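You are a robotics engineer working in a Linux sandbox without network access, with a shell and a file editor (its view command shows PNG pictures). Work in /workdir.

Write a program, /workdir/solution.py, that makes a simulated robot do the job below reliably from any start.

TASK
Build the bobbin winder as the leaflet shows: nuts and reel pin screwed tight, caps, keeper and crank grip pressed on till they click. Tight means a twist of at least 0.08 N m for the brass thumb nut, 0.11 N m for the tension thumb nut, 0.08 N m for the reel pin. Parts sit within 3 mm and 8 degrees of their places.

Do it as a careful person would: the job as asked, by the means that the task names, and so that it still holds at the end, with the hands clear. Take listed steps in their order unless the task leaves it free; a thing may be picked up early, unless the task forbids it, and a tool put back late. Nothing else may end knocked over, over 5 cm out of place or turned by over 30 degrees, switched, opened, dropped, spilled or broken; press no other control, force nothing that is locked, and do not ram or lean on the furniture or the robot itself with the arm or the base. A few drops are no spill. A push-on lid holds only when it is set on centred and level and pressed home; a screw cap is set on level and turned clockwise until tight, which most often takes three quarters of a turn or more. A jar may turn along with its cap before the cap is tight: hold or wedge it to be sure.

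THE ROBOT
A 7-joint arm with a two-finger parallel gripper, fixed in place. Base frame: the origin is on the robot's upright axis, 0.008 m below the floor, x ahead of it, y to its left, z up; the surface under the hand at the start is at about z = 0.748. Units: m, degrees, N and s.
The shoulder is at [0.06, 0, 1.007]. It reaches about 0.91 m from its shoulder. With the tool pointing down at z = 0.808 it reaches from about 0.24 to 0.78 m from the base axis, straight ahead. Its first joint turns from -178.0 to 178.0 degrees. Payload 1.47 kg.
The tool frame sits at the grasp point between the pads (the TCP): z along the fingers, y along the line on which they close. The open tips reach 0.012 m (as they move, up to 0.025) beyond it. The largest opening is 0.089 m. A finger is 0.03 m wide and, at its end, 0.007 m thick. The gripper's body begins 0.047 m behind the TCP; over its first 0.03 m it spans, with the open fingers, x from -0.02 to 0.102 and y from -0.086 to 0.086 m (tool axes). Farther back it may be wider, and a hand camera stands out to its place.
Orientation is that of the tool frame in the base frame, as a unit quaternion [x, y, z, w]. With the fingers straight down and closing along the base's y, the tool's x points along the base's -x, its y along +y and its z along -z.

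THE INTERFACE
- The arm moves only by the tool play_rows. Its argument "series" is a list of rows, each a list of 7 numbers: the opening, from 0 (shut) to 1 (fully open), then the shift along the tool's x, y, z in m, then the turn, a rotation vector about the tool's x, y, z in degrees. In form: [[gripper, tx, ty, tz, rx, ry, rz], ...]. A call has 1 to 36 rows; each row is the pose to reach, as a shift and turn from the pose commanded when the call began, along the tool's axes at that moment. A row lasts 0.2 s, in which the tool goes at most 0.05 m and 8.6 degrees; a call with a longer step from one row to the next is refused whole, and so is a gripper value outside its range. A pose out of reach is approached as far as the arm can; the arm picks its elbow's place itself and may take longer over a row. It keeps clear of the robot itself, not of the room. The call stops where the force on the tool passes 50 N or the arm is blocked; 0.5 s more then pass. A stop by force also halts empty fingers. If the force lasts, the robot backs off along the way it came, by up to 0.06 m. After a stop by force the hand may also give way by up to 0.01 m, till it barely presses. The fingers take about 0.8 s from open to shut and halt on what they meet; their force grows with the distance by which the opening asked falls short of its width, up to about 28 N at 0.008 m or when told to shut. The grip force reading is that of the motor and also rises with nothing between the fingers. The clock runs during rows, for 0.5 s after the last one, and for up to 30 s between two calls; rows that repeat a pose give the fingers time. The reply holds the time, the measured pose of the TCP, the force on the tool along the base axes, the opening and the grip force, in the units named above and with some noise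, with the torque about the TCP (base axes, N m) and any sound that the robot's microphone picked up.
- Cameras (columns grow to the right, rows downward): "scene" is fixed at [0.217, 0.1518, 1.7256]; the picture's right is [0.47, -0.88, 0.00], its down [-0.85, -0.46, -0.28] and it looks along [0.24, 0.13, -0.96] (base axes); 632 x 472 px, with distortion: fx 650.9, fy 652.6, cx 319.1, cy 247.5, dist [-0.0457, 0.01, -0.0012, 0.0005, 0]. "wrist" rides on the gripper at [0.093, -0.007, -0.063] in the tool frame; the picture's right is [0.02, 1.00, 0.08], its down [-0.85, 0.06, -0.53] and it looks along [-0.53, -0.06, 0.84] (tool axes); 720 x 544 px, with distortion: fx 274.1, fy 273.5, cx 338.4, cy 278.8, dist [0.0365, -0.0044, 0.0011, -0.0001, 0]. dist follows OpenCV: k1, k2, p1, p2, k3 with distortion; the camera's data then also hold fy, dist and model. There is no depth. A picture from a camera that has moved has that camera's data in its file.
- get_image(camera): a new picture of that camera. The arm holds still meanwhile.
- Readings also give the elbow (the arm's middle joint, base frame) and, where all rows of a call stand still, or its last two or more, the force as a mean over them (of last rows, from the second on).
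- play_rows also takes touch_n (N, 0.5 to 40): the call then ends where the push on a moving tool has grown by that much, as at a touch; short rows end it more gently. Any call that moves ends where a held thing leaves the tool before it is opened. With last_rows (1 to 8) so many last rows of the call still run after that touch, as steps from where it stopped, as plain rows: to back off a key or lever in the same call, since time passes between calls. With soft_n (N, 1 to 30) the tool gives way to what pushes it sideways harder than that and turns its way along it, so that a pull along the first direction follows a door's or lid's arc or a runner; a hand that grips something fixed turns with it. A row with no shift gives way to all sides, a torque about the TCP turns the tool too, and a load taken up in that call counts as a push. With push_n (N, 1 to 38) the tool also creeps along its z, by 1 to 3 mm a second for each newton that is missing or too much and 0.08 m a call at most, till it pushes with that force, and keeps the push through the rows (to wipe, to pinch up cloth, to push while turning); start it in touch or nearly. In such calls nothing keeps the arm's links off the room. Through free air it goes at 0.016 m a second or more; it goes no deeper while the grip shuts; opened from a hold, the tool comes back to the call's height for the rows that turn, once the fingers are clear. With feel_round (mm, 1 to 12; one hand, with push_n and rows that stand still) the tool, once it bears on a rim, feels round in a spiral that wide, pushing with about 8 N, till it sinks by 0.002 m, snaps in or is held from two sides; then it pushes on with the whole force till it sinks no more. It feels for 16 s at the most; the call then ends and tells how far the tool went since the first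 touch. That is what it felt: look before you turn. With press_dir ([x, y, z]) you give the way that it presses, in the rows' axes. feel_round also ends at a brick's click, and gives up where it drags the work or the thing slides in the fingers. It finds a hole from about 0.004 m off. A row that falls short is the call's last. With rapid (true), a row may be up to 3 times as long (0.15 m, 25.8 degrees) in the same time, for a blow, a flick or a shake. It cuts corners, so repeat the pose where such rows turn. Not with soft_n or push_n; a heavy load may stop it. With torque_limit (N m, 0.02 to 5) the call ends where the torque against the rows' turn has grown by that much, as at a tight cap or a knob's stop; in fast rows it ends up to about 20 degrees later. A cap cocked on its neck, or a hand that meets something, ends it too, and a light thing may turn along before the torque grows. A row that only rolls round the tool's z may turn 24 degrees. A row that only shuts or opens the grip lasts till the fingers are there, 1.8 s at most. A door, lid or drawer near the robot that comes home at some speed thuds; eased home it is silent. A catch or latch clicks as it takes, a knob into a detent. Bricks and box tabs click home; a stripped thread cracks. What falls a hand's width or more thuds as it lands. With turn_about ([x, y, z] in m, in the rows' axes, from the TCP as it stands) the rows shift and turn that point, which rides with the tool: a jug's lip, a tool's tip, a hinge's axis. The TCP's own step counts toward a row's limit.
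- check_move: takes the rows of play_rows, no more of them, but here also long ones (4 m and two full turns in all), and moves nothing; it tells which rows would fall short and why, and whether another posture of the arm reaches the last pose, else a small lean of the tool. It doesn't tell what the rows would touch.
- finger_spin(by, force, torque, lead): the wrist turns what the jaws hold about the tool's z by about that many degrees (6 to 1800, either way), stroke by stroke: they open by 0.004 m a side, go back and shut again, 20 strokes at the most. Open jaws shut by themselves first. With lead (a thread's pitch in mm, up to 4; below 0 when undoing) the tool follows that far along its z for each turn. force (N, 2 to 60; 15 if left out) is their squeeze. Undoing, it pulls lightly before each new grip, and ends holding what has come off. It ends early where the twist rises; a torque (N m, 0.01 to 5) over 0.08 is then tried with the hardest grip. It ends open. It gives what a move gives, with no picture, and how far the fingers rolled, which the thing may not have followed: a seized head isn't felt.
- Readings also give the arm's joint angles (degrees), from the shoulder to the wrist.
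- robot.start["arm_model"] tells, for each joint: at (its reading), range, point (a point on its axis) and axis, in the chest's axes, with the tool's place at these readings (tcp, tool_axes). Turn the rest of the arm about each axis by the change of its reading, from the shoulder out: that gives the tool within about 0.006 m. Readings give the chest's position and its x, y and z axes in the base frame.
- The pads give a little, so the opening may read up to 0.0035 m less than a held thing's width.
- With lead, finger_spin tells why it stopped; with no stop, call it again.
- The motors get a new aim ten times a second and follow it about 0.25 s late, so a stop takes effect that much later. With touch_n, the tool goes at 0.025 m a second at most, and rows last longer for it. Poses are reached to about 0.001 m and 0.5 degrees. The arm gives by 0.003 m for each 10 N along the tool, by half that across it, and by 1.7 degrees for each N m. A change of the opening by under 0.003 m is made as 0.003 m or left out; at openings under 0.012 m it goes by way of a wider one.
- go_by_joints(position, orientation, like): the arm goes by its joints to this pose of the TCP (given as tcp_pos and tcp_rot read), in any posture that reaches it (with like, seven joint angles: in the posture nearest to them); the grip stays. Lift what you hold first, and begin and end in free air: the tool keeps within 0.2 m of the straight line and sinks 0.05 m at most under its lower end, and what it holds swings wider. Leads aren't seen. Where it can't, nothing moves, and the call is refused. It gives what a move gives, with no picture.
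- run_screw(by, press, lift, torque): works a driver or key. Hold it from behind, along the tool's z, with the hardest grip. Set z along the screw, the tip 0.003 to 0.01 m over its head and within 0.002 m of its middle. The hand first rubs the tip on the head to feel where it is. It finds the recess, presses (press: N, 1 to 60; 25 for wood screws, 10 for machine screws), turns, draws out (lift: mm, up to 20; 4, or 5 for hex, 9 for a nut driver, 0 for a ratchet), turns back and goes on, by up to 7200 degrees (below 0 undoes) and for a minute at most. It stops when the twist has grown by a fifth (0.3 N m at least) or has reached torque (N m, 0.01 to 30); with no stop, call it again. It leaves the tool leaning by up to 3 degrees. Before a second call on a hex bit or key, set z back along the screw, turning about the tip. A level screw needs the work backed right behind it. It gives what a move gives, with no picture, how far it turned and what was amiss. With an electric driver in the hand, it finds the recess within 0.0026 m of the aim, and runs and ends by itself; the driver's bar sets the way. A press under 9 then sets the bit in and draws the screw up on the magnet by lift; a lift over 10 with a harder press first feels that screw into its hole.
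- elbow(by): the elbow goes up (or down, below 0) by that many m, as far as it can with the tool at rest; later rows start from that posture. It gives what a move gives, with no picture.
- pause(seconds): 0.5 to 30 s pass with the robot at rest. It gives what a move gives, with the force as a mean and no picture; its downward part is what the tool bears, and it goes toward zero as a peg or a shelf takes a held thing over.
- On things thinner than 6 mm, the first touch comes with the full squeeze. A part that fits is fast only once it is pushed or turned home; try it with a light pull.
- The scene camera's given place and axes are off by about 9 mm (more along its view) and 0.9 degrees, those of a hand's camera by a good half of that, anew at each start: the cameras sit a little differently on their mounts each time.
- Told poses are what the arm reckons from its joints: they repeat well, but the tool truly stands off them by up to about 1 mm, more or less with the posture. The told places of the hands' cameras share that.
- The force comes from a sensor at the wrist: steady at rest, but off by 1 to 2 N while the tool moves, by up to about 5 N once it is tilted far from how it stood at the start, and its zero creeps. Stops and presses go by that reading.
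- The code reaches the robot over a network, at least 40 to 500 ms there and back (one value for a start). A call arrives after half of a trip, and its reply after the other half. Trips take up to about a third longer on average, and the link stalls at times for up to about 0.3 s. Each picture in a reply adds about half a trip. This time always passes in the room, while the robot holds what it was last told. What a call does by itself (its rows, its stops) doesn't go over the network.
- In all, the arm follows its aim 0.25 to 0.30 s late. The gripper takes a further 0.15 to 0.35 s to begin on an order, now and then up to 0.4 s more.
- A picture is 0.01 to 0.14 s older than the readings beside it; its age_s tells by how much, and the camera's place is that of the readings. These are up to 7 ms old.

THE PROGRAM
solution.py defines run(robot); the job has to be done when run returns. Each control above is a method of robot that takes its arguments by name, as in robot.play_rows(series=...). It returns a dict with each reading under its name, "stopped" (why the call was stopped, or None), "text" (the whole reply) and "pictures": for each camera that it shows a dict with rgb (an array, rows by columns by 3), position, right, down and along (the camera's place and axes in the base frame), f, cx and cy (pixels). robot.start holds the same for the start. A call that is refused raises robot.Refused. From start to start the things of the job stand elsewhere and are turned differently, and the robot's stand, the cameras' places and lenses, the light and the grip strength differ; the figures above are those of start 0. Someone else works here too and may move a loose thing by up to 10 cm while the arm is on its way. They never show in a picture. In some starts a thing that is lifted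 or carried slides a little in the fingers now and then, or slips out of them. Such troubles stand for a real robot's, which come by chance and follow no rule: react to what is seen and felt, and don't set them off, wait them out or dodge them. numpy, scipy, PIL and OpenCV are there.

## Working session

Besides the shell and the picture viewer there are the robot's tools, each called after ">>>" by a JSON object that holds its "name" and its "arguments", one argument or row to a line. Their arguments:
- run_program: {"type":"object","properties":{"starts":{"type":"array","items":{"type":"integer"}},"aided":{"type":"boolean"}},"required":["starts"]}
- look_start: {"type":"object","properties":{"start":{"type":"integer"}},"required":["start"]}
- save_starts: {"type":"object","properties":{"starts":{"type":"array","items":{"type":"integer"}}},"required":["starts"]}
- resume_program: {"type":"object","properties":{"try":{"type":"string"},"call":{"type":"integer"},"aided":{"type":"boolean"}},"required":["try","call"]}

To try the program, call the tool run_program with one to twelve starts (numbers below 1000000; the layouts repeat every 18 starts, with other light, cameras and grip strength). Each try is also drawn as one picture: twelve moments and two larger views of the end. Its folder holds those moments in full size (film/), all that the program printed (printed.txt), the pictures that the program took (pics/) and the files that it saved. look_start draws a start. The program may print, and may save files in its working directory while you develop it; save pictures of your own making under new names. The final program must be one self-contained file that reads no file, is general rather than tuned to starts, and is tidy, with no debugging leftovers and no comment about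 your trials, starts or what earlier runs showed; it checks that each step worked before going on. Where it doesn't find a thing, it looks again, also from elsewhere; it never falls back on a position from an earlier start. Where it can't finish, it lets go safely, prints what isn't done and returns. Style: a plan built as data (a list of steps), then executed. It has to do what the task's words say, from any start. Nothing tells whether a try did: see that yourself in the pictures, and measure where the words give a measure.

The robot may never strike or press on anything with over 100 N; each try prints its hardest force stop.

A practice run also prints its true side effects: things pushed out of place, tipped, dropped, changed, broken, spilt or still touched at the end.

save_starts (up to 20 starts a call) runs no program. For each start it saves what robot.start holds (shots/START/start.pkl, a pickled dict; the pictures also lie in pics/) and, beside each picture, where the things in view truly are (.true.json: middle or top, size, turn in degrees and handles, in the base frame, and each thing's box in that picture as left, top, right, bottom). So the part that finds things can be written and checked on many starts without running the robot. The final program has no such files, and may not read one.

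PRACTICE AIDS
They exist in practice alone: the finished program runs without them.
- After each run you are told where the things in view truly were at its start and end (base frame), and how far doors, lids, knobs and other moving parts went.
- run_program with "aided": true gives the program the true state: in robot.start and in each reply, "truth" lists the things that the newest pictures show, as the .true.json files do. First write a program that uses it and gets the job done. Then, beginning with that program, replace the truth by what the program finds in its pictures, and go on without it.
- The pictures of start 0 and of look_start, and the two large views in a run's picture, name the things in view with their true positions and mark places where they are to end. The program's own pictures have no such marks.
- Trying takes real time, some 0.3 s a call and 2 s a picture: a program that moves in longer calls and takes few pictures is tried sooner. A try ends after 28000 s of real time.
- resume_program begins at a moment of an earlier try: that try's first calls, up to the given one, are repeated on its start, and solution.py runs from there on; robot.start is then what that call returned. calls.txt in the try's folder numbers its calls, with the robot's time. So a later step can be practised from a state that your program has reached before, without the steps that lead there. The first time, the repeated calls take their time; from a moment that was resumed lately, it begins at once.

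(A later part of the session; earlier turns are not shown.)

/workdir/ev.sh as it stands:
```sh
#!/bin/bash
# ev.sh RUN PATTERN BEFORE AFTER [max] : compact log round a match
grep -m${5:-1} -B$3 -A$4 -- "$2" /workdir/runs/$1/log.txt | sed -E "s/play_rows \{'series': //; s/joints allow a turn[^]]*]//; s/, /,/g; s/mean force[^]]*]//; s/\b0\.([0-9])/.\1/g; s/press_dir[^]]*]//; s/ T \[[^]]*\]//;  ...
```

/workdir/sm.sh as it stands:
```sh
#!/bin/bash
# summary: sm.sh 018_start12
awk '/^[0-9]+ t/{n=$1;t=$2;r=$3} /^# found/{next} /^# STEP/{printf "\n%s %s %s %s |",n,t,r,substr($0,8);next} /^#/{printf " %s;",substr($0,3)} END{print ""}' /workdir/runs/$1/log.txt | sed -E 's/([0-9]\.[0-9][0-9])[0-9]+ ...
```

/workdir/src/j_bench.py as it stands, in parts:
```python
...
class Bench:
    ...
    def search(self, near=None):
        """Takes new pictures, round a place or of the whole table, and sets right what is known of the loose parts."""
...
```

>>> {"name": "run_program", "arguments": {
  "starts": [72,73,74,78,81,83,85,86,87,905],
  "aided": true
}}

```text
start 72: the program ran to its end; ended at 2891 s after 1171 calls; force stops 2, the hardest at 52 N; side effects: none; picture: runs/023_start72/film.png
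truly, at the start (base frame, m): winder base middle [0.467, 0.29, 0.774], turned -34.0 degrees; spacer collar middle [0.394, 0.24, 0.752], turned -127.0 degrees; spacer collar middle [0.491, 0.424, 0.752], turned 7.0 degrees; spacer collar middle [0.485, 0.377, 0.752], turned 163.0 degrees; hand wheel middle [0.348, 0.512, 0.767], turned -33.0 degrees; idler wheel middle [0.379, 0.446, 0.761], turned -25.0 degrees; spindle pulley middle [0.325, 0.232, 0.764], turned 177.0 degrees; bobbin middle [0.322, 0.308, 0.754], turned -35.0 degrees; tension disc middle [0.524, 0.107, 0.763], turned 135.0 degrees; tension disc middle [0.572, 0.056, 0.763], turned -34.0 degrees; tension spring middle [0.46, 0.144, 0.754], turned 15.0 degrees; felt washer middle [0.661, 0.137, 0.763], turned -36.0 degrees; thread reel middle [0.564, 0.326, 0.772], turned -66.0 degrees; brass thumb nut middle [0.444, 0.605, 0.753], turned -54.0 degrees; crank grip middle [0.614, 0.28, 0.755], turned 136.0 degrees; idler cap middle [0.261, 0.319, 0.76], turned 96.0 degrees
truly, at the end (base frame, m): winder base middle [0.468, 0.29, 0.774], turned -34.0 degrees; spacer collar middle [0.476, 0.285, 0.766], turned 74.0 degrees; hand wheel middle [0.408, 0.331, 0.784], turned -36.0 degrees; idler wheel middle [0.452, 0.302, 0.778], turned -39.0 degrees; spindle pulley middle [0.476, 0.285, 0.787], turned 164.0 degrees; bobbin middle [0.476, 0.286, 0.789], turned -59.0 degrees; tension disc middle [0.499, 0.247, 0.772], turned 171.0 degrees; tension disc middle [0.499, 0.247, 0.775], turned -17.0 degrees; tension spring middle [0.499, 0.247, 0.783], turned 33.0 degrees; felt washer middle [0.66, 0.137, 0.763], turned -36.0 degrees; thread reel middle [0.564, 0.326, 0.772], turned -66.0 degrees; brass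 thumb nut middle [0.408, 0.331, 0.797], turned 24.0 degrees; crank grip middle [0.428, 0.317, 0.794], turned -60.0 degrees; idler cap middle [0.452, 0.301, 0.792], turned 82.0 degrees; bobbin keeper middle [0.476, 0.285, 0.802], turned 100.0 degrees; tension thumb nut middle [0.499, 0.247, 0.795], turned -150.0 degrees
hand wheel: the hand wheel slipped from the fingers
crank grip: the crank grip is no longer where it was
reel pin: the arm stopped short (stopped in row 1: the force on the tool passed its limit at 52 N (the readings are from after the stop); the commanded pose is now the measured one)
reel pin: the reel pin was not found
reel pin: the reel pin was not found
reel pin: the reel pin was not found
reel pin: the hand can't get at the reel pin
reel pin: the reel pin was not found
Stopped, since the reel pin could not be fitted. Not fitted: reel pin, felt washer, thread reel, reel cap.

start 73: the program ran to its end; ended at 1239 s after 621 calls; force stops 0; side effects: none; picture: runs/023_start73/film.png
truly, at the start (base frame, m): winder base middle [0.498, 0.259, 0.765], turned -140.0 degrees; spacer collar middle [0.252, 0.285, 0.743], turned -22.0 degrees; spacer collar middle [0.362, 0.294, 0.743], turned 131.0 degrees; spacer collar middle [0.484, 0.121, 0.743], turned 52.0 degrees; hand wheel middle [0.434, 0.396, 0.758], turned -81.0 degrees; idler wheel middle [0.275, 0.414, 0.752], turned 160.0 degrees; spindle pulley middle [0.351, 0.247, 0.755], turned -135.0 degrees; bobbin middle [0.595, 0.231, 0.745], turned -96.0 degrees; tension disc middle [0.582, 0.117, 0.754], turned 140.0 degrees; tension disc middle [0.632, 0.068, 0.754], turned 147.0 degrees; tension spring middle [0.626, 0.34, 0.745], turned -24.0 degrees; felt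 washer middle [0.715, 0.153, 0.754], turned -27.0 degrees; thread reel middle [0.653, 0.294, 0.763], turned 38.0 degrees; brass thumb nut middle [0.541, 0.427, 0.745], turned -110.0 degrees; crank grip middle [0.416, 0.441, 0.752], turned 48.0 degrees; idler cap middle [0.493, 0.596, 0.745], turned 120.0 degrees
truly, at the end (base frame, m): winder base middle [0.498, 0.259, 0.765], turned -140.0 degrees; spacer collar middle [0.513, 0.272, 0.757], turned -42.0 degrees; spacer collar middle [0.553, 0.304, 0.757], turned 61.0 degrees; hand wheel middle [0.434, 0.396, 0.758], turned -81.0 degrees; idler wheel middle [0.275, 0.414, 0.752], turned 160.0 degrees; spindle pulley middle [0.351, 0.247, 0.755], turned -135.0 degrees; bobbin middle [0.595, 0.231, 0.745], turned -96.0 degrees; tension disc middle [0.582, 0.117, 0.754], turned 140.0 degrees; tension disc middle [0.632, 0.068, 0.754], turned 147.0 degrees; tension spring middle [0.626, 0.34, 0.745], turned -24.0 degrees; felt washer middle [0.715, 0.153, 0.754], turned -27.0 degrees; thread reel middle [0.484, 0.122, 0.763], turned 0.0 degrees; brass thumb nut middle [0.541, 0.427, 0.745], turned -110.0 degrees; crank grip middle [0.416, 0.441, 0.752], turned 48.0 degrees; idler cap middle [0.493, 0.596, 0.745], turned 120.0 degrees; bobbin keeper middle [0.583, -0.025, 0.746], turned 48.0 degrees
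spacer collar: the arm stopped short (out of reach)
spacer collar: the spacer collar was not found
spacer collar: the spacer collar was not found
spacer collar: the spacer collar was not found
spacer collar: the spacer collar was not found
spacer collar: the spacer collar was not found
spacer collar: the spacer collar was not found
Stopped, since the spacer collar could not be fitted. Not fitted: spacer collar, spindle pulley, hand wheel, idler wheel, brass thumb nut, idler cap, crank grip, bobbin, bobbin keeper, tension disc, tension disc, tension spring, tension thumb nut, reel pin, felt washer, thread reel, reel cap.

start 74: the program ran to its end; ended at 1686 s after 788 calls; force stops 0; side effects: none; picture: runs/023_start74/film.png
truly, at the start (base frame, m): winder base middle [0.396, -0.285, 0.761], turned -95.0 degrees; spacer collar middle [0.313, -0.179, 0.74], turned 142.0 degrees; spacer collar middle [0.336, -0.145, 0.74], turned 101.0 degrees; spacer collar middle [0.26, -0.004, 0.743], turned -35.0 degrees; hand wheel middle [0.506, -0.029, 0.755], turned 101.0 degrees; idler wheel middle [0.49, -0.22, 0.743], turned -19.0 degrees; spindle pulley middle [0.317, -0.24, 0.751], turned 95.0 degrees; bobbin middle [0.269, -0.3, 0.742], turned 24.0 degrees; tension disc middle [0.288, -0.462, 0.75], turned -112.0 degrees; tension disc middle [0.286, -0.529, 0.75], turned -88.0 degrees; tension spring middle [0.304, -0.367, 0.742], turned 66.0 degrees; felt washer middle [0.399, -0.532, 0.75], turned 69.0 degrees; thread reel middle [0.229, -0.347, 0.759], turned 69.0 degrees; brass thumb nut middle [0.477, -0.38, 0.741], turned -114.0 degrees; crank grip middle [0.237, -0.244, 0.743], turned -87.0 degrees; idler cap middle [0.221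, -0.025, 0.742], turned -54.0 degrees
truly, at the end (base frame, m): winder base middle [0.396, -0.286, 0.761], turned -95.0 degrees; hand wheel middle [0.402, -0.217, 0.77], turned -91.0 degrees; idler wheel middle [0.397, -0.267, 0.764], turned -174.0 degrees; spindle pulley middle [0.395, -0.294, 0.773], turned 91.0 degrees; bobbin middle [0.395, -0.294, 0.775], turned 89.0 degrees; tension disc middle [0.375, -0.331, 0.759], turned -98.0 degrees; tension disc middle [0.375, -0.331, 0.762], turned -74.0 degrees; tension spring middle [0.374, -0.331, 0.769], turned 71.0 degrees; thread reel middle [0.405, -0.371, 0.794], turned 84.0 degrees; brass thumb nut middle [0.402, -0.217, 0.783], turned 114.0 degrees; crank grip middle [0.401, -0.24, 0.78], turned -12.0 degrees; idler cap middle [0.397, -0.267, 0.777], turned -109.0 degrees; bobbin keeper middle [0.395, -0.294, 0.787], turned -170.0 degrees; tension thumb nut middle [0.374, -0.331, 0.78], turned 72.0 degrees; reel cap middle [0.405, -0.371, 0.824], turned -78.0 degrees; winder parts board middle [0.347, -0.497, 0.744], turned -92.0 degrees
spacer collar: the arm stopped short (stopped in row 9: the held thing left the tool; the commanded pose is now the measured one)
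tension thumb nut: the arm stopped short (stopped in row 10: the held thing left the tool; the commanded pose is now the measured one)
The bobbin winder is built.

start 78: the program ran to its end; ended at 1396 s after 652 calls; force stops 0; side effects: none; picture: runs/023_start78/film.png
truly, at the start (base frame, m): winder base middle [0.494, 0.296, 0.757], turned -47.0 degrees; spacer collar middle [0.595, 0.087, 0.742], turned 142.0 degrees; spacer collar middle [0.497, 0.441, 0.735], turned 12.0 degrees; spacer collar middle [0.274, 0.252, 0.741], turned 17.0 degrees; hand wheel middle [0.35, 0.487, 0.751], turned 143.0 degrees; idler wheel middle [0.357, 0.275, 0.738], turned -45.0 degrees; spindle pulley middle [0.494, 0.135, 0.748], turned 32.0 degrees; bobbin middle [0.804, 0.242, 0.737], turned 53.0 degrees; tension disc middle [0.571, 0.108, 0.746], turned -35.0 degrees; tension disc middle [0.628, 0.069, 0.746], turned 154.0 degrees; tension spring middle [0.236, 0.338, 0.743], turned -52.0 degrees; felt washer middle [0.694, 0.167, 0.747], turned -26.0 degrees; thread reel middle [0.429, 0.223, 0.755], turned 133.0 degrees; brass thumb nut middle [0.59, 0.325, 0.737], turned -14.0 degrees; crank grip middle [0.404, 0.597, 0.738], turned -139.0 degrees; idler cap middle [0.302, 0.424, 0.743], turned -121.0 degrees
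truly, at the end (base frame, m): winder base middle [0.494, 0.295, 0.757], turned -47.0 degrees; spacer collar middle [0.5, 0.289, 0.75], turned 143.0 degrees; hand wheel middle [0.445, 0.348, 0.767], turned -49.0 degrees; idler wheel middle [0.48, 0.31, 0.761], turned -32.0 degrees; spindle pulley middle [0.5, 0.289, 0.77], turned 48.0 degrees; bobbin middle [0.501, 0.289, 0.772], turned -12.0 degrees; tension disc middle [0.515, 0.247, 0.755], turned -9.0 degrees; tension disc middle [0.515, 0.247, 0.758], turned 178.0 degrees; tension spring middle [0.515, 0.248, 0.766], turned -88.0 degrees; thread reel middle [0.567, 0.242, 0.792], turned 126.0 degrees; brass thumb nut middle [0.445, 0.348, 0.781], turned 34.0 degrees; crank grip middle [0.461, 0.33, 0.777], turned -61.0 degrees; idler cap middle [0.481, 0.31, 0.775], turned -98.0 degrees; bobbin keeper middle [0.5, 0.289, 0.785], turned 57.0 degrees; tension thumb nut middle [0.515, 0.247, 0.778], turned -151.0 degrees; reel cap middle [0.567, 0.243, 0.823], turned -70.0 degrees
hand wheel: the hand wheel is no longer where it was
The bobbin winder is built.

start 81: the program ran to its end; ended at 1545 s after 739 calls; force stops 0; side effects: none; picture: runs/023_start81/film.png
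truly, at the start (base frame, m): winder base middle [0.45, 0.29, 0.769], turned -49.0 degrees; spacer collar middle [0.42, 0.092, 0.748], turned 120.0 degrees; spacer collar middle [0.302, 0.239, 0.748], turned -93.0 degrees; spacer collar middle [0.509, 0.355, 0.748], turned 154.0 degrees; hand wheel middle [0.322, 0.472, 0.762], turned -100.0 degrees; idler wheel middle [0.261, 0.396, 0.757], turned 99.0 degrees; spindle pulley middle [0.224, 0.469, 0.76], turned 63.0 degrees; bobbin middle [0.749, 0.196, 0.75], turned 68.0 degrees; tension disc middle [0.523, 0.066, 0.758], turned 129.0 degrees; tension disc middle [0.572, 0.027, 0.758], turned -22.0 degrees; tension spring middle [0.319, 0.203, 0.75], turned 142.0 degrees; felt washer middle [0.641, 0.112, 0.759], turned 152.0 degrees; thread reel middle [0.607, 0.152, 0.772], turned 120.0 degrees; brass thumb nut middle [0.13, 0.315, 0.755], turned -175.0 degrees; crank grip middle [0.221, 0.379, 0.757], turned -71.0 degrees; idler cap middle [0.227, 0.415, 0.756], turned 175.0 degrees
truly, at the end (base frame, m): winder base middle [0.449, 0.289, 0.769], turned -49.0 degrees; hand wheel middle [0.406, 0.339, 0.777], turned -53.0 degrees; idler wheel middle [0.437, 0.303, 0.772], turned 40.0 degrees; bobbin middle [0.455, 0.283, 0.782], turned 149.0 degrees; tension disc middle [0.466, 0.244, 0.767], turned 176.0 degrees; tension disc middle [0.466, 0.244, 0.769], turned 10.0 degrees; thread reel middle [0.513, 0.238, 0.801], turned 132.0 degrees; brass thumb nut middle [0.406, 0.339, 0.79], turned -163.0 degrees; crank grip middle [0.419, 0.322, 0.787], turned -124.0 degrees; idler cap middle [0.437, 0.303, 0.784], turned 157.0 degrees; bobbin keeper middle [0.455, 0.283, 0.794], turned -171.0 degrees; tension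 thumb nut middle [0.466, 0.244, 0.787], turned 23.0 degrees; reel cap middle [0.514, 0.238, 0.829], turned -138.0 degrees; winder leaflet middle [0.575, 0.432, 0.887], turned -42.0 degrees; winder parts board middle [0.584, 0.093, 0.753], turned -38.0 degrees; winder parts board middle [0.267, 0.393, 0.747], turned -39.0 degrees
missing ['crank grip']
tension spring: the tension spring is no longer where it was
The bobbin winder is built.

start 83: the program ran to its end; ended at 1760 s after 814 calls; force stops 0; side effects: none; picture: runs/023_start83/film.png
truly, at the start (base frame, m): winder base middle [0.481, 0.235, 0.77], turned -41.0 degrees; spacer collar middle [0.461, 0.375, 0.748], turned 97.0 degrees; spacer collar middle [0.216, 0.391, 0.751], turned -109.0 degrees; spacer collar middle [0.199, 0.266, 0.748], turned 168.0 degrees; hand wheel middle [0.289, 0.225, 0.76], turned 143.0 degrees; idler wheel middle [0.329, 0.143, 0.751], turned -63.0 degrees; spindle pulley middle [0.348, 0.332, 0.766], turned -58.0 degrees; bobbin middle [0.413, 0.09, 0.749], turned 127.0 degrees; tension disc middle [0.538, 0.05, 0.758], turned 146.0 degrees; tension disc middle [0.589, 0.002, 0.758], turned -38.0 degrees; tension spring middle [0.44, 0.126, 0.75], turned -163.0 degrees; felt washer middle [0.669, 0.089, 0.759], turned 155.0 degrees; thread reel middle [0.535, 0.308, 0.768], turned -88.0 degrees; brass thumb nut middle [0.373, 0.186, 0.749], turned -27.0 degrees; crank grip middle [0.284, 0.32, 0.756], turned -54.0 degrees; idler cap middle [0.595, 0.146, 0.756], turned -34.0 degrees
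truly, at the end (base frame, m): winder base middle [0.478, 0.231, 0.77], turned -41.0 degrees; hand wheel middle [0.423, 0.278, 0.779], turned -38.0 degrees; idler wheel middle [0.463, 0.244, 0.773], turned 7.0 degrees; spindle pulley middle [0.485, 0.225, 0.782], turned -78.0 degrees; bobbin middle [0.485, 0.226, 0.784], turned 177.0 degrees; tension disc middle [0.503, 0.185, 0.768], turned 168.0 degrees; tension disc middle [0.503, 0.185, 0.771], turned -26.0 degrees; thread reel middle [0.555, 0.187, 0.804], turned -98.0 degrees; brass thumb nut middle [0.423, 0.278, 0.793], turned -174.0 degrees; crank grip middle [0.442, 0.263, 0.79], turned -8.0 degrees; idler cap middle [0.463, 0.244, 0.787], turned 27.0 degrees; bobbin keeper middle [0.485, 0.225, 0.797], turned -25.0 degrees; tension thumb nut middle [0.503, 0.185, 0.79], turned -62.0 degrees; reel cap middle [0.555, 0.186, 0.835], turned -72.0 degrees; winder parts board middle [0.606, 0.073, 0.752], turned -43.0 degrees; winder leaflet middle [0.622, 0.394, 0.878], turned -45.0 degrees
missing ['spacer collar']
crank grip: the crank grip is no longer where it was
The bobbin winder is built.

start 85: the program ran to its end; ended at 1577 s after 701 calls; force stops 0; side effects: none; picture: runs/023_start85/film.png
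truly, at the start (base frame, m): winder base middle [0.504, 0.22, 0.758], turned -3.0 degrees; spacer collar middle [0.721, 0.519, 0.736], turned -40.0 degrees; spacer collar middle [0.611, 0.554, 0.736], turned -149.0 degrees; spacer collar middle [0.495, 0.322, 0.736], turned 103.0 degrees; hand wheel middle [0.491, 0.453, 0.752], turned -70.0 degrees; idler wheel middle [0.625, 0.364, 0.739], turned -59.0 degrees; spindle pulley middle [0.601, 0.435, 0.755], turned -151.0 degrees; bobbin middle [0.462, 0.36, 0.738], turned -7.0 degrees; tension disc middle [0.448, 0.067, 0.747], turned -94.0 degrees; tension disc middle [0.447, -0.003, 0.747], turned -73.0 degrees; tension spring middle [0.648, 0.244, 0.738], turned -13.0 degrees; felt washer middle [0.566, -0.005, 0.747], turned -74.0 degrees; thread reel middle [0.748, -0.019, 0.756], turned 126.0 degrees; brass thumb nut middle [0.569, 0.328, 0.738], turned -43.0 degrees; crank grip middle [0.661, 0.177, 0.739], turned -15.0 degrees; idler cap middle [0.447, 0.525, 0.744], turned 12.0 degrees
truly, at the end (base frame, m): winder base middle [0.503, 0.22, 0.758], turned -3.0 degrees; spacer collar middle [0.512, 0.22, 0.75], turned -43.0 degrees; spacer collar middle [0.484, 0.221, 0.75], turned -162.0 degrees; hand wheel middle [0.431, 0.224, 0.768], turned -3.0 degrees; idler wheel middle [0.484, 0.221, 0.762], turned -123.0 degrees; bobbin middle [0.512, 0.22, 0.773], turned 50.0 degrees; tension disc middle [0.552, 0.199, 0.756], turned -80.0 degrees; tension disc middle [0.551, 0.199, 0.759], turned -46.0 degrees; tension spring middle [0.552, 0.199, 0.767], turned -107.0 degrees; felt washer middle [0.592, 0.231, 0.767], turned -87.0 degrees; thread reel middle [0.748, -0.019, 0.756], turned 126.0 degrees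; brass thumb nut middle [0.432, 0.224, 0.781], turned -5.0 degrees; crank grip middle [0.455, 0.222, 0.778], turned -7.0 degrees; idler cap middle [0.484, 0.221, 0.776], turned -32.0 degrees; bobbin keeper middle [0.512, 0.219, 0.786], turned 132.0 degrees; tension thumb nut middle [0.552, 0.199, 0.779], turned -6.0 degrees
spacer collar: the spacer collar is no longer where it was
thread reel: the hand can't get at the thread reel
thread reel: the hand can't get at the thread reel
thread reel: the hand can't get at the thread reel
thread reel: the hand can't get at the thread reel
thread reel: the hand can't get at the thread reel
thread reel: the hand can't get at the thread reel
Stopped, since the thread reel could not be fitted. Not fitted: thread reel, reel cap.

start 86: the program ran to its end; ended at 1919 s after 788 calls; force stops 0; side effects: none; picture: runs/023_start86/film.png
truly, at the start (base frame, m): winder base middle [0.442, -0.176, 0.758], turned -85.0 degrees; spacer collar middle [0.26, 0.09, 0.742], turned 9.0 degrees; spacer collar middle [0.296, -0.172, 0.736], turned -12.0 degrees; spacer collar middle [0.37, 0.096, 0.742], turned -4.0 degrees; hand wheel middle [0.513, 0.079, 0.751], turned -46.0 degrees; idler wheel middle [0.301, -0.038, 0.745], turned 176.0 degrees; spindle pulley middle [0.239, -0.184, 0.749], turned 38.0 degrees; bobbin middle [0.326, -0.214, 0.738], turned -79.0 degrees; tension disc middle [0.345, -0.358, 0.747], turned 99.0 degrees; tension disc middle [0.35, -0.429, 0.747], turned 84.0 degrees; tension spring middle [0.555, -0.408, 0.744], turned -2.0 degrees; felt washer middle [0.471, -0.417, 0.748], turned -90.0 degrees; thread reel middle [0.321, -0.294, 0.756], turned 120.0 degrees; brass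 thumb nut middle [0.362, -0.171, 0.738], turned 94.0 degrees; crank grip middle [0.352, -0.112, 0.739], turned 55.0 degrees; idler cap middle [0.264, -0.094, 0.738], turned -126.0 degrees
truly, at the end (base frame, m): winder base middle [0.442, -0.176, 0.758], turned -86.0 degrees; hand wheel middle [0.436, -0.103, 0.768], turned -85.0 degrees; idler wheel middle [0.44, -0.156, 0.762], turned -149.0 degrees; spindle pulley middle [0.442, -0.185, 0.771], turned 53.0 degrees; bobbin middle [0.442, -0.185, 0.773], turned -14.0 degrees; tension disc middle [0.427, -0.227, 0.756], turned 139.0 degrees; tension disc middle [0.427, -0.227, 0.759], turned 109.0 degrees; tension spring middle [0.427, -0.228, 0.767], turned 26.0 degrees; thread reel middle [0.466, -0.264, 0.794], turned 135.0 degrees; brass thumb nut middle [0.436, -0.103, 0.782], turned 3.0 degrees; crank grip middle [0.438, -0.127, 0.779], turned 4.0 degrees; idler cap middle [0.44, -0.156, 0.776], turned -70.0 degrees; bobbin keeper middle [0.442, -0.185, 0.786], turned -107.0 degrees; tension thumb nut middle [0.427, -0.227, 0.779], turned -115.0 degrees; reel cap middle [0.465, -0.264, 0.825], turned -133.0 degrees; winder parts board middle [0.412, -0.387, 0.741], turned -85.0 degrees
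crank grip: the crank grip was not found
The bobbin winder is built.

start 87: the program ran to its end; ended at 1630 s after 724 calls; force stops 1, the hardest at 62 N; side effects: none; picture: runs/023_start87/film.png
truly, at the start (base frame, m): winder base middle [0.448, -0.083, 0.758], turned -19.0 degrees; spacer collar middle [0.381, 0.093, 0.743], turned -173.0 degrees; spacer collar middle [0.375, 0.121, 0.743], turned -172.0 degrees; spacer collar middle [0.505, 0.207, 0.737], turned 127.0 degrees; hand wheel middle [0.516, 0.134, 0.751], turned 129.0 degrees; idler wheel middle [0.658, 0.179, 0.74], turned 30.0 degrees; spindle pulley middle [0.557, 0.029, 0.749], turned 93.0 degrees; bobbin middle [0.37, -0.191, 0.739], turned 175.0 degrees; tension disc middle [0.389, -0.274, 0.747], turned -95.0 degrees; tension disc middle [0.39, -0.341, 0.747], turned 98.0 degrees; tension spring middle [0.3, -0.066, 0.739], turned -139.0 degrees; felt washer middle [0.504, -0.339, 0.748], turned 99.0 degrees; thread reel middle [0.459, -0.347, 0.762], turned 15.0 degrees; brass thumb nut middle [0.56, -0.021, 0.738], turned 176.0 degrees; crank grip middle [0.291, 0.184, 0.74], turned -95.0 degrees; idler cap middle [0.543, -0.187, 0.739], turned 131.0 degrees
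truly, at the end (base frame, m): winder base middle [0.448, -0.083, 0.758], turned -19.0 degrees; hand wheel middle [0.383, -0.06, 0.767], turned -21.0 degrees; idler wheel middle [0.43, -0.077, 0.761], turned -74.0 degrees; spindle pulley middle [0.456, -0.086, 0.77], turned 144.0 degrees; bobbin middle [0.457, -0.086, 0.772], turned -175.0 degrees; tension disc middle [0.487, -0.115, 0.756], turned -64.0 degrees; tension disc middle [0.487, -0.115, 0.759], turned 128.0 degrees; tension spring middle [0.487, -0.116, 0.766], turned -138.0 degrees; felt washer middle [0.533, -0.096, 0.766], turned -171.0 degrees; thread reel middle [0.533, -0.096, 0.791], turned 56.0 degrees; brass thumb nut middle [0.383, -0.06, 0.78], turned 140.0 degrees; crank grip middle [0.404, -0.068, 0.777], turned -8.0 degrees; idler cap middle [0.43, -0.077, 0.774], turned -139.0 degrees; bobbin keeper middle [0.456, -0.086, 0.784], turned 72.0 degrees; tension thumb nut middle [0.487, -0.115, 0.777], turned 42.0 degrees; reel pin middle [0.533, -0.096, 0.786], turned -170.0 degrees
spacer collar: the arm stopped short (stopped in row 10: the held thing left the tool; the commanded pose is now the measured one)
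idler wheel: the arm stopped short (stopped in row 30: the held thing left the tool; the commanded pose is now the measured one)
The bobbin winder is built.

start 905: the program ran to its end; ended at 1703 s after 927 calls; force stops 0; side effects: none; picture: runs/023_start905/film.png
truly, at the start (base frame, m): winder base middle [0.473, 0.189, 0.76], turned -51.0 degrees; spacer collar middle [0.314, 0.302, 0.746], turned 46.0 degrees; spacer collar middle [0.379, 0.158, 0.74], turned -134.0 degrees; spacer collar middle [0.261, 0.272, 0.746], turned -64.0 degrees; hand wheel middle [0.318, 0.402, 0.754], turned -71.0 degrees; idler wheel middle [0.494, 0.287, 0.743], turned -139.0 degrees; spindle pulley middle [0.336, 0.27, 0.757], turned 127.0 degrees; bobbin middle [0.58, -0.097, 0.747], turned -149.0 degrees; tension disc middle [0.571, 0.007, 0.75], turned -59.0 degrees; tension disc middle [0.611, -0.043, 0.75], turned -38.0 degrees; tension spring middle [0.744, 0.051, 0.748], turned 72.0 degrees; felt washer middle [0.695, 0.028, 0.75], turned 142.0 degrees; thread reel middle [0.584, 0.187, 0.758], turned 117.0 degrees; brass thumb nut middle [0.411, 0.408, 0.747], turned 108.0 degrees; crank grip middle [0.398, 0.463, 0.749], turned 111.0 degrees; idler cap middle [0.372, 0.103, 0.742], turned 103.0 degrees
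truly, at the end (base frame, m): winder base middle [0.473, 0.189, 0.76], turned -51.0 degrees; hand wheel middle [0.432, 0.241, 0.769], turned -49.0 degrees; idler wheel middle [0.462, 0.203, 0.763], turned 76.0 degrees; spindle pulley middle [0.479, 0.183, 0.772], turned 115.0 degrees; bobbin middle [0.479, 0.183, 0.773], turned -69.0 degrees; tension disc middle [0.488, 0.143, 0.761], turned -8.0 degrees; felt washer middle [0.695, 0.028, 0.75], turned 142.0 degrees; thread reel middle [0.584, 0.187, 0.758], turned 117.0 degrees; brass thumb nut middle [0.432, 0.24, 0.781], turned 161.0 degrees; crank grip middle [0.447, 0.224, 0.779], turned 125.0 degrees; idler cap middle [0.462, 0.203, 0.776], turned 112.0 degrees; bobbin keeper middle [0.479, 0.183, 0.785], turned 140.0 degrees; tension thumb nut middle [0.537, 0.239, 0.741], turned -22.0 degrees; reel pin middle [0.684, 0.104, 0.777], turned 101.0 degrees; winder parts board middle [0.329, 0.329, 0.739], turned -47.0 degrees
idler wheel: the idler wheel is no longer where it was
crank grip: the held thing left the tool
bobbin: the held thing left the tool
tension spring: the held thing left the tool
tension spring: the tension spring was not found
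tension spring: the tension spring was not found
tension spring: the tension spring was not found
tension spring: the tension spring was not found
tension spring: the tension spring was not found
Stopped, since the tension spring could not be fitted. Not fitted: tension spring, tension thumb nut, reel pin, felt washer, thread reel, reel cap.
```

```bash
cd /workdir; ./sm.sh 023_start72 | tail -1 | cut -c1-330; ./ev.sh 023_start72 "passed its limit" 9 3 2; ./ev.sh 023_start87 "passed its limit" 4 2
```

```text
629 t1389 r1796 reel pin | take [0. 0. 33.36] [-230. 0.]; seen .40 [-.7 .11]; inhand [0 0]; left 3.83; pull 25 3.5 3.44; TROUBLE the arm stopped short (stopped in row 1: the force on the tool passed its limit at 52 N (the readings are from after the stop); the commanded pose is now the measured one); onpost .72 1.5; TROUBLE the 
710 t1630 23} [.5515,.2563,.7988] h-119 p0 F [.5,10.5,37.9] w .0211 .1 
711 t1630 1} [.5515,.256,.7987] h-118 p0 F [.6,12.1,40.4] w .0211 .0 
712 t1632 2} [.5515,.2559,.7987] h-118 p0 F [.2,12.6,39.9] w .0163 28.0 
713 t1637 21,torque_limit: .08} [.551,.2534,.7983] h77 p1 F [-4.4,8.7,43.0] w .0163 27.6 
714 t1640 2} [.551,.2534,.799] h77 p0 F [.4,-.3,.8] w .0211 .2 
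715 t1641 elbow {by: .2} [.5509,.2534,.799] h77 p0 F [.7,-.6,.8] w .0211 .0 out of reach,approached as far as the arm can: row 1
716 t1646 23} [.5518,.2557,.7984] h-118 p-0 F [-.3,10.7,44.3] w .0211 .1 
717 t1647 1} [.5515,.2558,.7984] h-117 p-0 F [.2,12.2,45.3] w .0211 .1 
718 t1649 2} [.5513,.2556,.7983] h-117 p0 F [-.1,11.2,45.7] w .0163 28.0 
719 t1654 21,torque_limit: .08} [.5511,.2536,.7987] h-260 p0 F [-2.5,-.8,3.6] w .0163 27.6 (the readings are from after the stop); 
720 t1655 2} [.5511,.2536,.7987] h-264 p0 F [-3.0,-1.2,3.9] w .0163 27.4 
721 t1656 2} [.5511,.2536,.7987] h-266 p0 F [-2.9,-1.1,3.4] w .0163 27.8 
722 t1657 2} [.551,.2536,.7987] h-270 p0 F [-2.4,-1.4,3.4] w .0163 27.4 
--
759 t1762 2} [.5511,.2538,.7991] h-269 p0 F [.9,.0,.7] w .0211 .1 
760 t1764 elbow {by: .2} [.5511,.2538,.7991] h-269 p0 F [1.0,.0,.8] w .0211 .1 out of reach,approached as far as the arm can: row 1 
761 t1769 23} [.5519,.2551,.7986] h-104 p0 F [-1.3,.3,43.1] w .0211 .0 
762 t1770 1} [.5515,.2554,.7986] h-104 p-0 F [-1.0,.3,44.6] w .0211 .0 
763 t1772 2} [.5514,.2553,.7986] h-103 p-0 F [-.1,1.3,44.4] w .0163 27.3 
764 t1778 21,torque_limit: .08} [.551,.2534,.7982] h-269 p-0 F [-3.3,-1.3,45.4] w .0163 27.4 
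765 t1780 2} [.5512,.2534,.7982] h-269 p-0 F [-3.3,-1.5,44.9] w .0211 .1 
766 t1781 elbow {by: .2} [.5512,.2534,.7982] h-269 p-0 F [-3.1,-1.5,45.2] w .0211 .0 out of reach,approached as far as the arm can: row 1 
767 t1787 23} [.5515,.2554,.7987] h-104 p0 F [-3.2,-3.2,48.8] w .0211 .0 
768 t1788 1} [.5519,.2556,.7996] h-103 p-0 F [-3.1,-2.5,4.8] w .0211 .1 (the readings are from after the stop); 
# TROUBLE the arm stopped short (stopped in row 1: the force on the tool passed its limit at 52 N (the readings are from after the stop); 
769 t1790 7} [.5526,.2559,.871] h-103 p-0 F [.7,.4,.0] w .0211 .0 
770 t1792 2} [.5525,.2563,.8708] h-103 p-0 F [1.0,-.2,-.2] w .089 .1 
69 t175 3,push_n: 6,,feel_round: 4} [.3831,-.0596,.7724] h-199 p-0 F [.0,.0,.4] w .0136 27.6 the tool went since the first touch: [-.0006,-.0002,-.0275] stopped in row 3:
70 t176 1} [.3832,-.0596,.7724] h-199 p-0 F [.1,-.1,.0] w .0136 28.4 
71 t177 1,touch_n: 5} [.3834,-.0596,.7725] h-199 p0 F [-.4,.2,2.7] w .0136 28.0 
# left -1.0500
72 t178 2} [.3829,-.0597,.772] h-199 p0 F [-.2,-.1,1.0] w .0157 .1 (the readings are from after the stop); 
73 t180 5} [.3827,-.0597,.8219] h-199 p0 F [-.1,.0,.0] w .0208 .1 
74 PIC 27
```

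```bash
cd /workdir && W=130 ./ev.sh 023_start72 "STEP reel pin" 0 200 | awk 'NR>8 && NR<24 || (NR>=24 && NR<80 && /torque_limit|\} .*23/)'; grep -E "^7[0-2] " runs/023_start87/log.txt | cut -c1-100,230-520; grep -E "^69 " runs/023_start87/log.txt | cut -c330-700
```

```text
636 t1402 2} [.6612,.2329,.7865] h-230 p-0 F [.5,.0,-.3] w .0163 28.1 
637 t1403 3} [.6617,.2327,.8115] h-230 p-0 F [.1,-.5,-.7] w .0163 28.0 
638 t1407 12} [.5501,.254,.8183] h-164 p-0 F [.6,-.7,-.9] w .0163 27.7 
639 PIC 133
# inhand [0 0]
640 t1408 3,touch_n: 5} [.5504,.254,.8096] h-164 p-0 F [.6,-.6,-.4] w .0163 27.9 
641 t1410 6,touch_n: 5} [.5503,.2543,.8009] h-164 p-0 F [.5,.2,-.1] w .0163 27.6 stopped in row 5: TOUCH; 
# left 3.8355
642 t1416 25,push_n: 5,,torque_limit: .12} [.5502,.2543,.8005] h76 p-0 F [-2.3,-1.8,5.4] w .0163 27.9 
643 t1417 2} [.5503,.2543,.8005] h76 p-0 F [-1.1,-.8,-3.6] w .0163 27.9 
# pull 25 3.5 3.4479
644 t1418 1} [.5503,.2543,.8005] h76 p-0 F [-3.0,-1.2,-2.5] w .0163 27.5 
645 t1421 2} [.5503,.2543,.8006] h76 p-0 F [.3,-.4,-.4] w .0211 .0 
646 t1426 23} [.5513,.2549,.8013] h-119 p0 F [.5,-.7,-.4] w .0211 .0 
647 t1428 2} [.5508,.2553,.8013] h-119 p0 F [-1.5,.2,.0] w .0163 28.6 
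648 t1434 21,torque_limit: .08} [.5499,.2533,.8006] h76 p-0 F [-1.4,-4.9,1.2] w .0163 27.6 
652 t1449 21,torque_limit: .08} [.5499,.253,.7994] h76 p-1 F [-4.0,-6.2,2.4] w .0163 27.7 
657 t1466 21,torque_limit: .08} [.5501,.2541,.7991] h76 p-0 F [-2.0,-.6,1.1] w .0163 28.3 
661 t1481 21,torque_limit: .08} [.5499,.2544,.7989] h76 p-0 F [1.1,-.5,3.2] w .0163 27.4 
666 t1496 21,torque_limit: .08} [.5502,.2546,.7988] h76 p0 F [-1.7,-1.4,4.7] w .0163 28.0 
671 t1514 21,torque_limit: .08} [.55,.2534,.7988] h76 p-1 F [-4.7,-3.1,6.4] w .0163 28.2 
677 t1531 21,torque_limit: .08} [.5503,.2538,.7988] h76 p-0 F [-7.3,-4.5,12.2] w .0163 28.0 
683 t1549 21,torque_limit: .08} [.5503,.2532,.7985] h76 p-1 F [-10.7,-5.8,18.2] w .0163 27.9 
689 t1567 21,torque_limit: .08} [.5506,.2534,.7983] h76 p-1 F [-13.5,-6.4,26.9] w .0163 27.8 
695 t1585 21,torque_limit: .08} [.5508,.2532,.7984] h77 p-0 F [-14.9,-6.5,33.2] w .0163 28.0 
701 t1603 21,torque_limit: .08} [.5509,.2532,.7983] h77 p-0 F [-10.4,1.1,35.4] w .0163 27.8 
70 t176 r235 play_rows {'series': (1, [0.0, 0.0, -0.0, -0.0003, 0.0, 0.0, 0.0])} [0.3832, -0.0596, 0
71 t177 r236 play_rows {'series': (1, [0.0, -0.0, 0.0, 0.0018, -0.49, -0.2386, 0.0004]), 'touch_n':  z of: [160.0, -180.0]
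72 t178 r237 play_rows {'series': (2, [0.2334, 0.0, 0.0, 0.0, 0.0, 0.0, 0.0])} [0.3829, -0.0597, 0.7ool's z of: [160.0, -180.0] stops so far: 1, the hardest at 62 N stopped in row 1: the force on the tool passed its limit at 62 N (the readings are from after the stop); the commanded pose is now the measured one
 about the tool's z of: [170.0, -180.0] the tool went since the first touch: [-0.0006, -0.0002, -0.0275] stopped in row 3: it sank and bears again, or is held from two sides; the commanded pose is now the measured one
```

```bash
cd /workdir && cat > tl.py <<'E'
"""tl.py RUN from to [every]: terse table of calls"""
import sys,re
a,b=int(sys.argv[2]),int(sys.argv[3]); pat=sys.argv[4] if len(sys.argv)>4 else ''; n=0
for l in open(f'/workdir/runs/{sys.argv[1]}/log.txt'):
    m=re.match(r"(\d+) ",l); n=int(m[1]) if m else n
    if not a<=n<=b: continue
    m=re.match(r"(\d+) t\d+ r\d+ play_rows \{'series': \((\d+), \[(.*?)\]\)(.*?)\} \[(.*?)\] h(\S+) p(\S+) F \[(.*?)\] T \[(.*?)\] w (\S+)",l)
    if not m:
        if l[0]=='#': print(l.strip()[:110])
        continue
    if not re.search(pat,l): continue
    f=lambda s,k=1,d=0:' '.join('%.*f'%(d,float(x)*k) for x in s.split(','))
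    r=m[3].split(','); st=re.search(r'stopped in row \d+: (.{28})',l); hd=re.search(r'heard: \w+',l)
    print(m[1],'x'+m[2],'d',f(','.join(r[1:4]),1e3,1),'rz%.0f'%float(r[6]),'@',f(m[5],1e3,1),'h'+m[6],'p'+m[7],'F',f(m[8]),'Tz'+m[9].split(',')[2],'w%.1f'%(float(m[10])*1e3),st[1] if st else '',hd[0] if hd else '')
E
python3 tl.py 023_start72 646 712 torque_limit;  python3 tl.py 023_start72 713 724; python3 tl.py 023_start72 754 759; ./sm.sh 023_start72 | tail -1 | cut -c280-900
```

```text
648 x21 d -0.0 -0.4 0.5 rz165 @ 549.9 253.3 800.6 h76 p-0 F -1 -5 1 Tz 0.03 w16.3  
652 x21 d -0.0 0.0 0.5 rz165 @ 549.9 253.0 799.4 h76 p-1 F -4 -6 2 Tz 0.04 w16.3  
657 x21 d -0.0 -0.5 0.5 rz165 @ 550.1 254.1 799.1 h76 p-0 F -2 -1 1 Tz 0.03 w16.3  
661 x21 d 0.0 0.0 0.5 rz165 @ 549.9 254.4 798.9 h76 p-0 F 1 -0 3 Tz 0.03 w16.3  
666 x21 d 0.0 0.0 0.5 rz165 @ 550.2 254.6 798.8 h76 p0 F -2 -1 5 Tz 0.02 w16.3  
671 x21 d -0.0 -0.0 0.5 rz165 @ 550.0 253.4 798.8 h76 p-1 F -5 -3 6 Tz 0.03 w16.3  
677 x21 d 0.0 0.0 0.5 rz165 @ 550.3 253.8 798.8 h76 p-0 F -7 -4 12 Tz 0.03 w16.3  
683 x21 d -0.0 0.0 0.5 rz165 @ 550.3 253.2 798.5 h76 p-1 F -11 -6 18 Tz 0.04 w16.3  
689 x21 d -0.0 0.0 0.5 rz165 @ 550.6 253.4 798.3 h76 p-1 F -14 -6 27 Tz 0.04 w16.3  
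695 x21 d -0.0 -0.0 0.5 rz165 @ 550.8 253.2 798.4 h77 p-0 F -15 -6 33 Tz 0.03 w16.3  
701 x21 d -4.9 1.0 0.5 rz165 @ 550.9 253.2 798.3 h77 p-0 F -10 1 35 Tz 0.04 w16.3  
707 x21 d -4.6 0.3 0.5 rz165 @ 550.9 253.2 798.2 h77 p0 F -3 8 37 Tz 0.0 w16.3  
713 x21 d 0.0 -0.0 0.5 rz165 @ 551.0 253.4 798.3 h77 p1 F -4 9 43 Tz 0.0 w16.3  
714 x2 d 0.0 0.0 0.0 rz0 @ 551.0 253.4 799.0 h77 p0 F 0 -0 1 Tz 0.01 w21.1  
716 x23 d -0.8 0.4 2.1 rz-165 @ 551.8 255.7 798.4 h-118 p-0 F -0 11 44 Tz -0.02 w21.1  
717 x1 d -1.8 -0.4 1.5 rz-0 @ 551.5 255.8 798.4 h-117 p-0 F 0 12 45 Tz -0.01 w21.1  
718 x2 d 0.0 0.0 0.0 rz0 @ 551.3 255.6 798.3 h-117 p0 F -0 11 46 Tz 0.0 w16.3  
719 x21 d 0.0 -0.0 0.5 rz165 @ 551.1 253.6 798.7 h-260 p0 F -2 -1 4 Tz 0.01 w16.3 the force on the tool passed 
720 x2 d 0.0 -0.0 0.0 rz3 @ 551.1 253.6 798.7 h-264 p0 F -3 -1 4 Tz 0.03 w16.3  
721 x2 d 0.0 -0.0 0.0 rz3 @ 551.1 253.6 798.7 h-266 p0 F -3 -1 3 Tz 0.03 w16.3  
722 x2 d 0.0 -0.0 0.0 rz3 @ 551.0 253.6 798.7 h-270 p0 F -2 -1 3 Tz 0.02 w16.3  
723 x2 d 0.0 0.0 0.0 rz0 @ 551.0 253.6 799.0 h-270 p0 F 1 -0 1 Tz 0.0 w21.1  
755 x23 d -0.8 0.4 2.2 rz-165 @ 552.1 255.1 798.8 h-104 p0 F -2 0 36 Tz -0.01 w21.1  
756 x1 d -1.1 -1.2 1.9 rz-0 @ 551.8 255.3 798.8 h-104 p-0 F -1 1 38 Tz -0.01 w21.1  
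757 x2 d 0.0 0.0 0.0 rz0 @ 551.3 255.3 798.6 h-104 p0 F 0 1 38 Tz -0.02 w16.3  
758 x21 d 0.0 0.0 0.5 rz165 @ 551.1 253.7 798.5 h-269 p0 F -3 -1 40 Tz 0.01 w16.3  
759 x2 d 0.0 0.0 0.0 rz0 @ 551.1 253.8 799.1 h-269 p0 F 1 0 1 Tz 0.0 w21.1  
now the measured one); onpost .72 1.5; TROUBLE the reel pin was not found; TROUBLE the reel pin was not found; TROUBLE the reel pin was not found; TROUBLE the hand can't get at the reel pin; TROUBLE the reel pin was not found;
```

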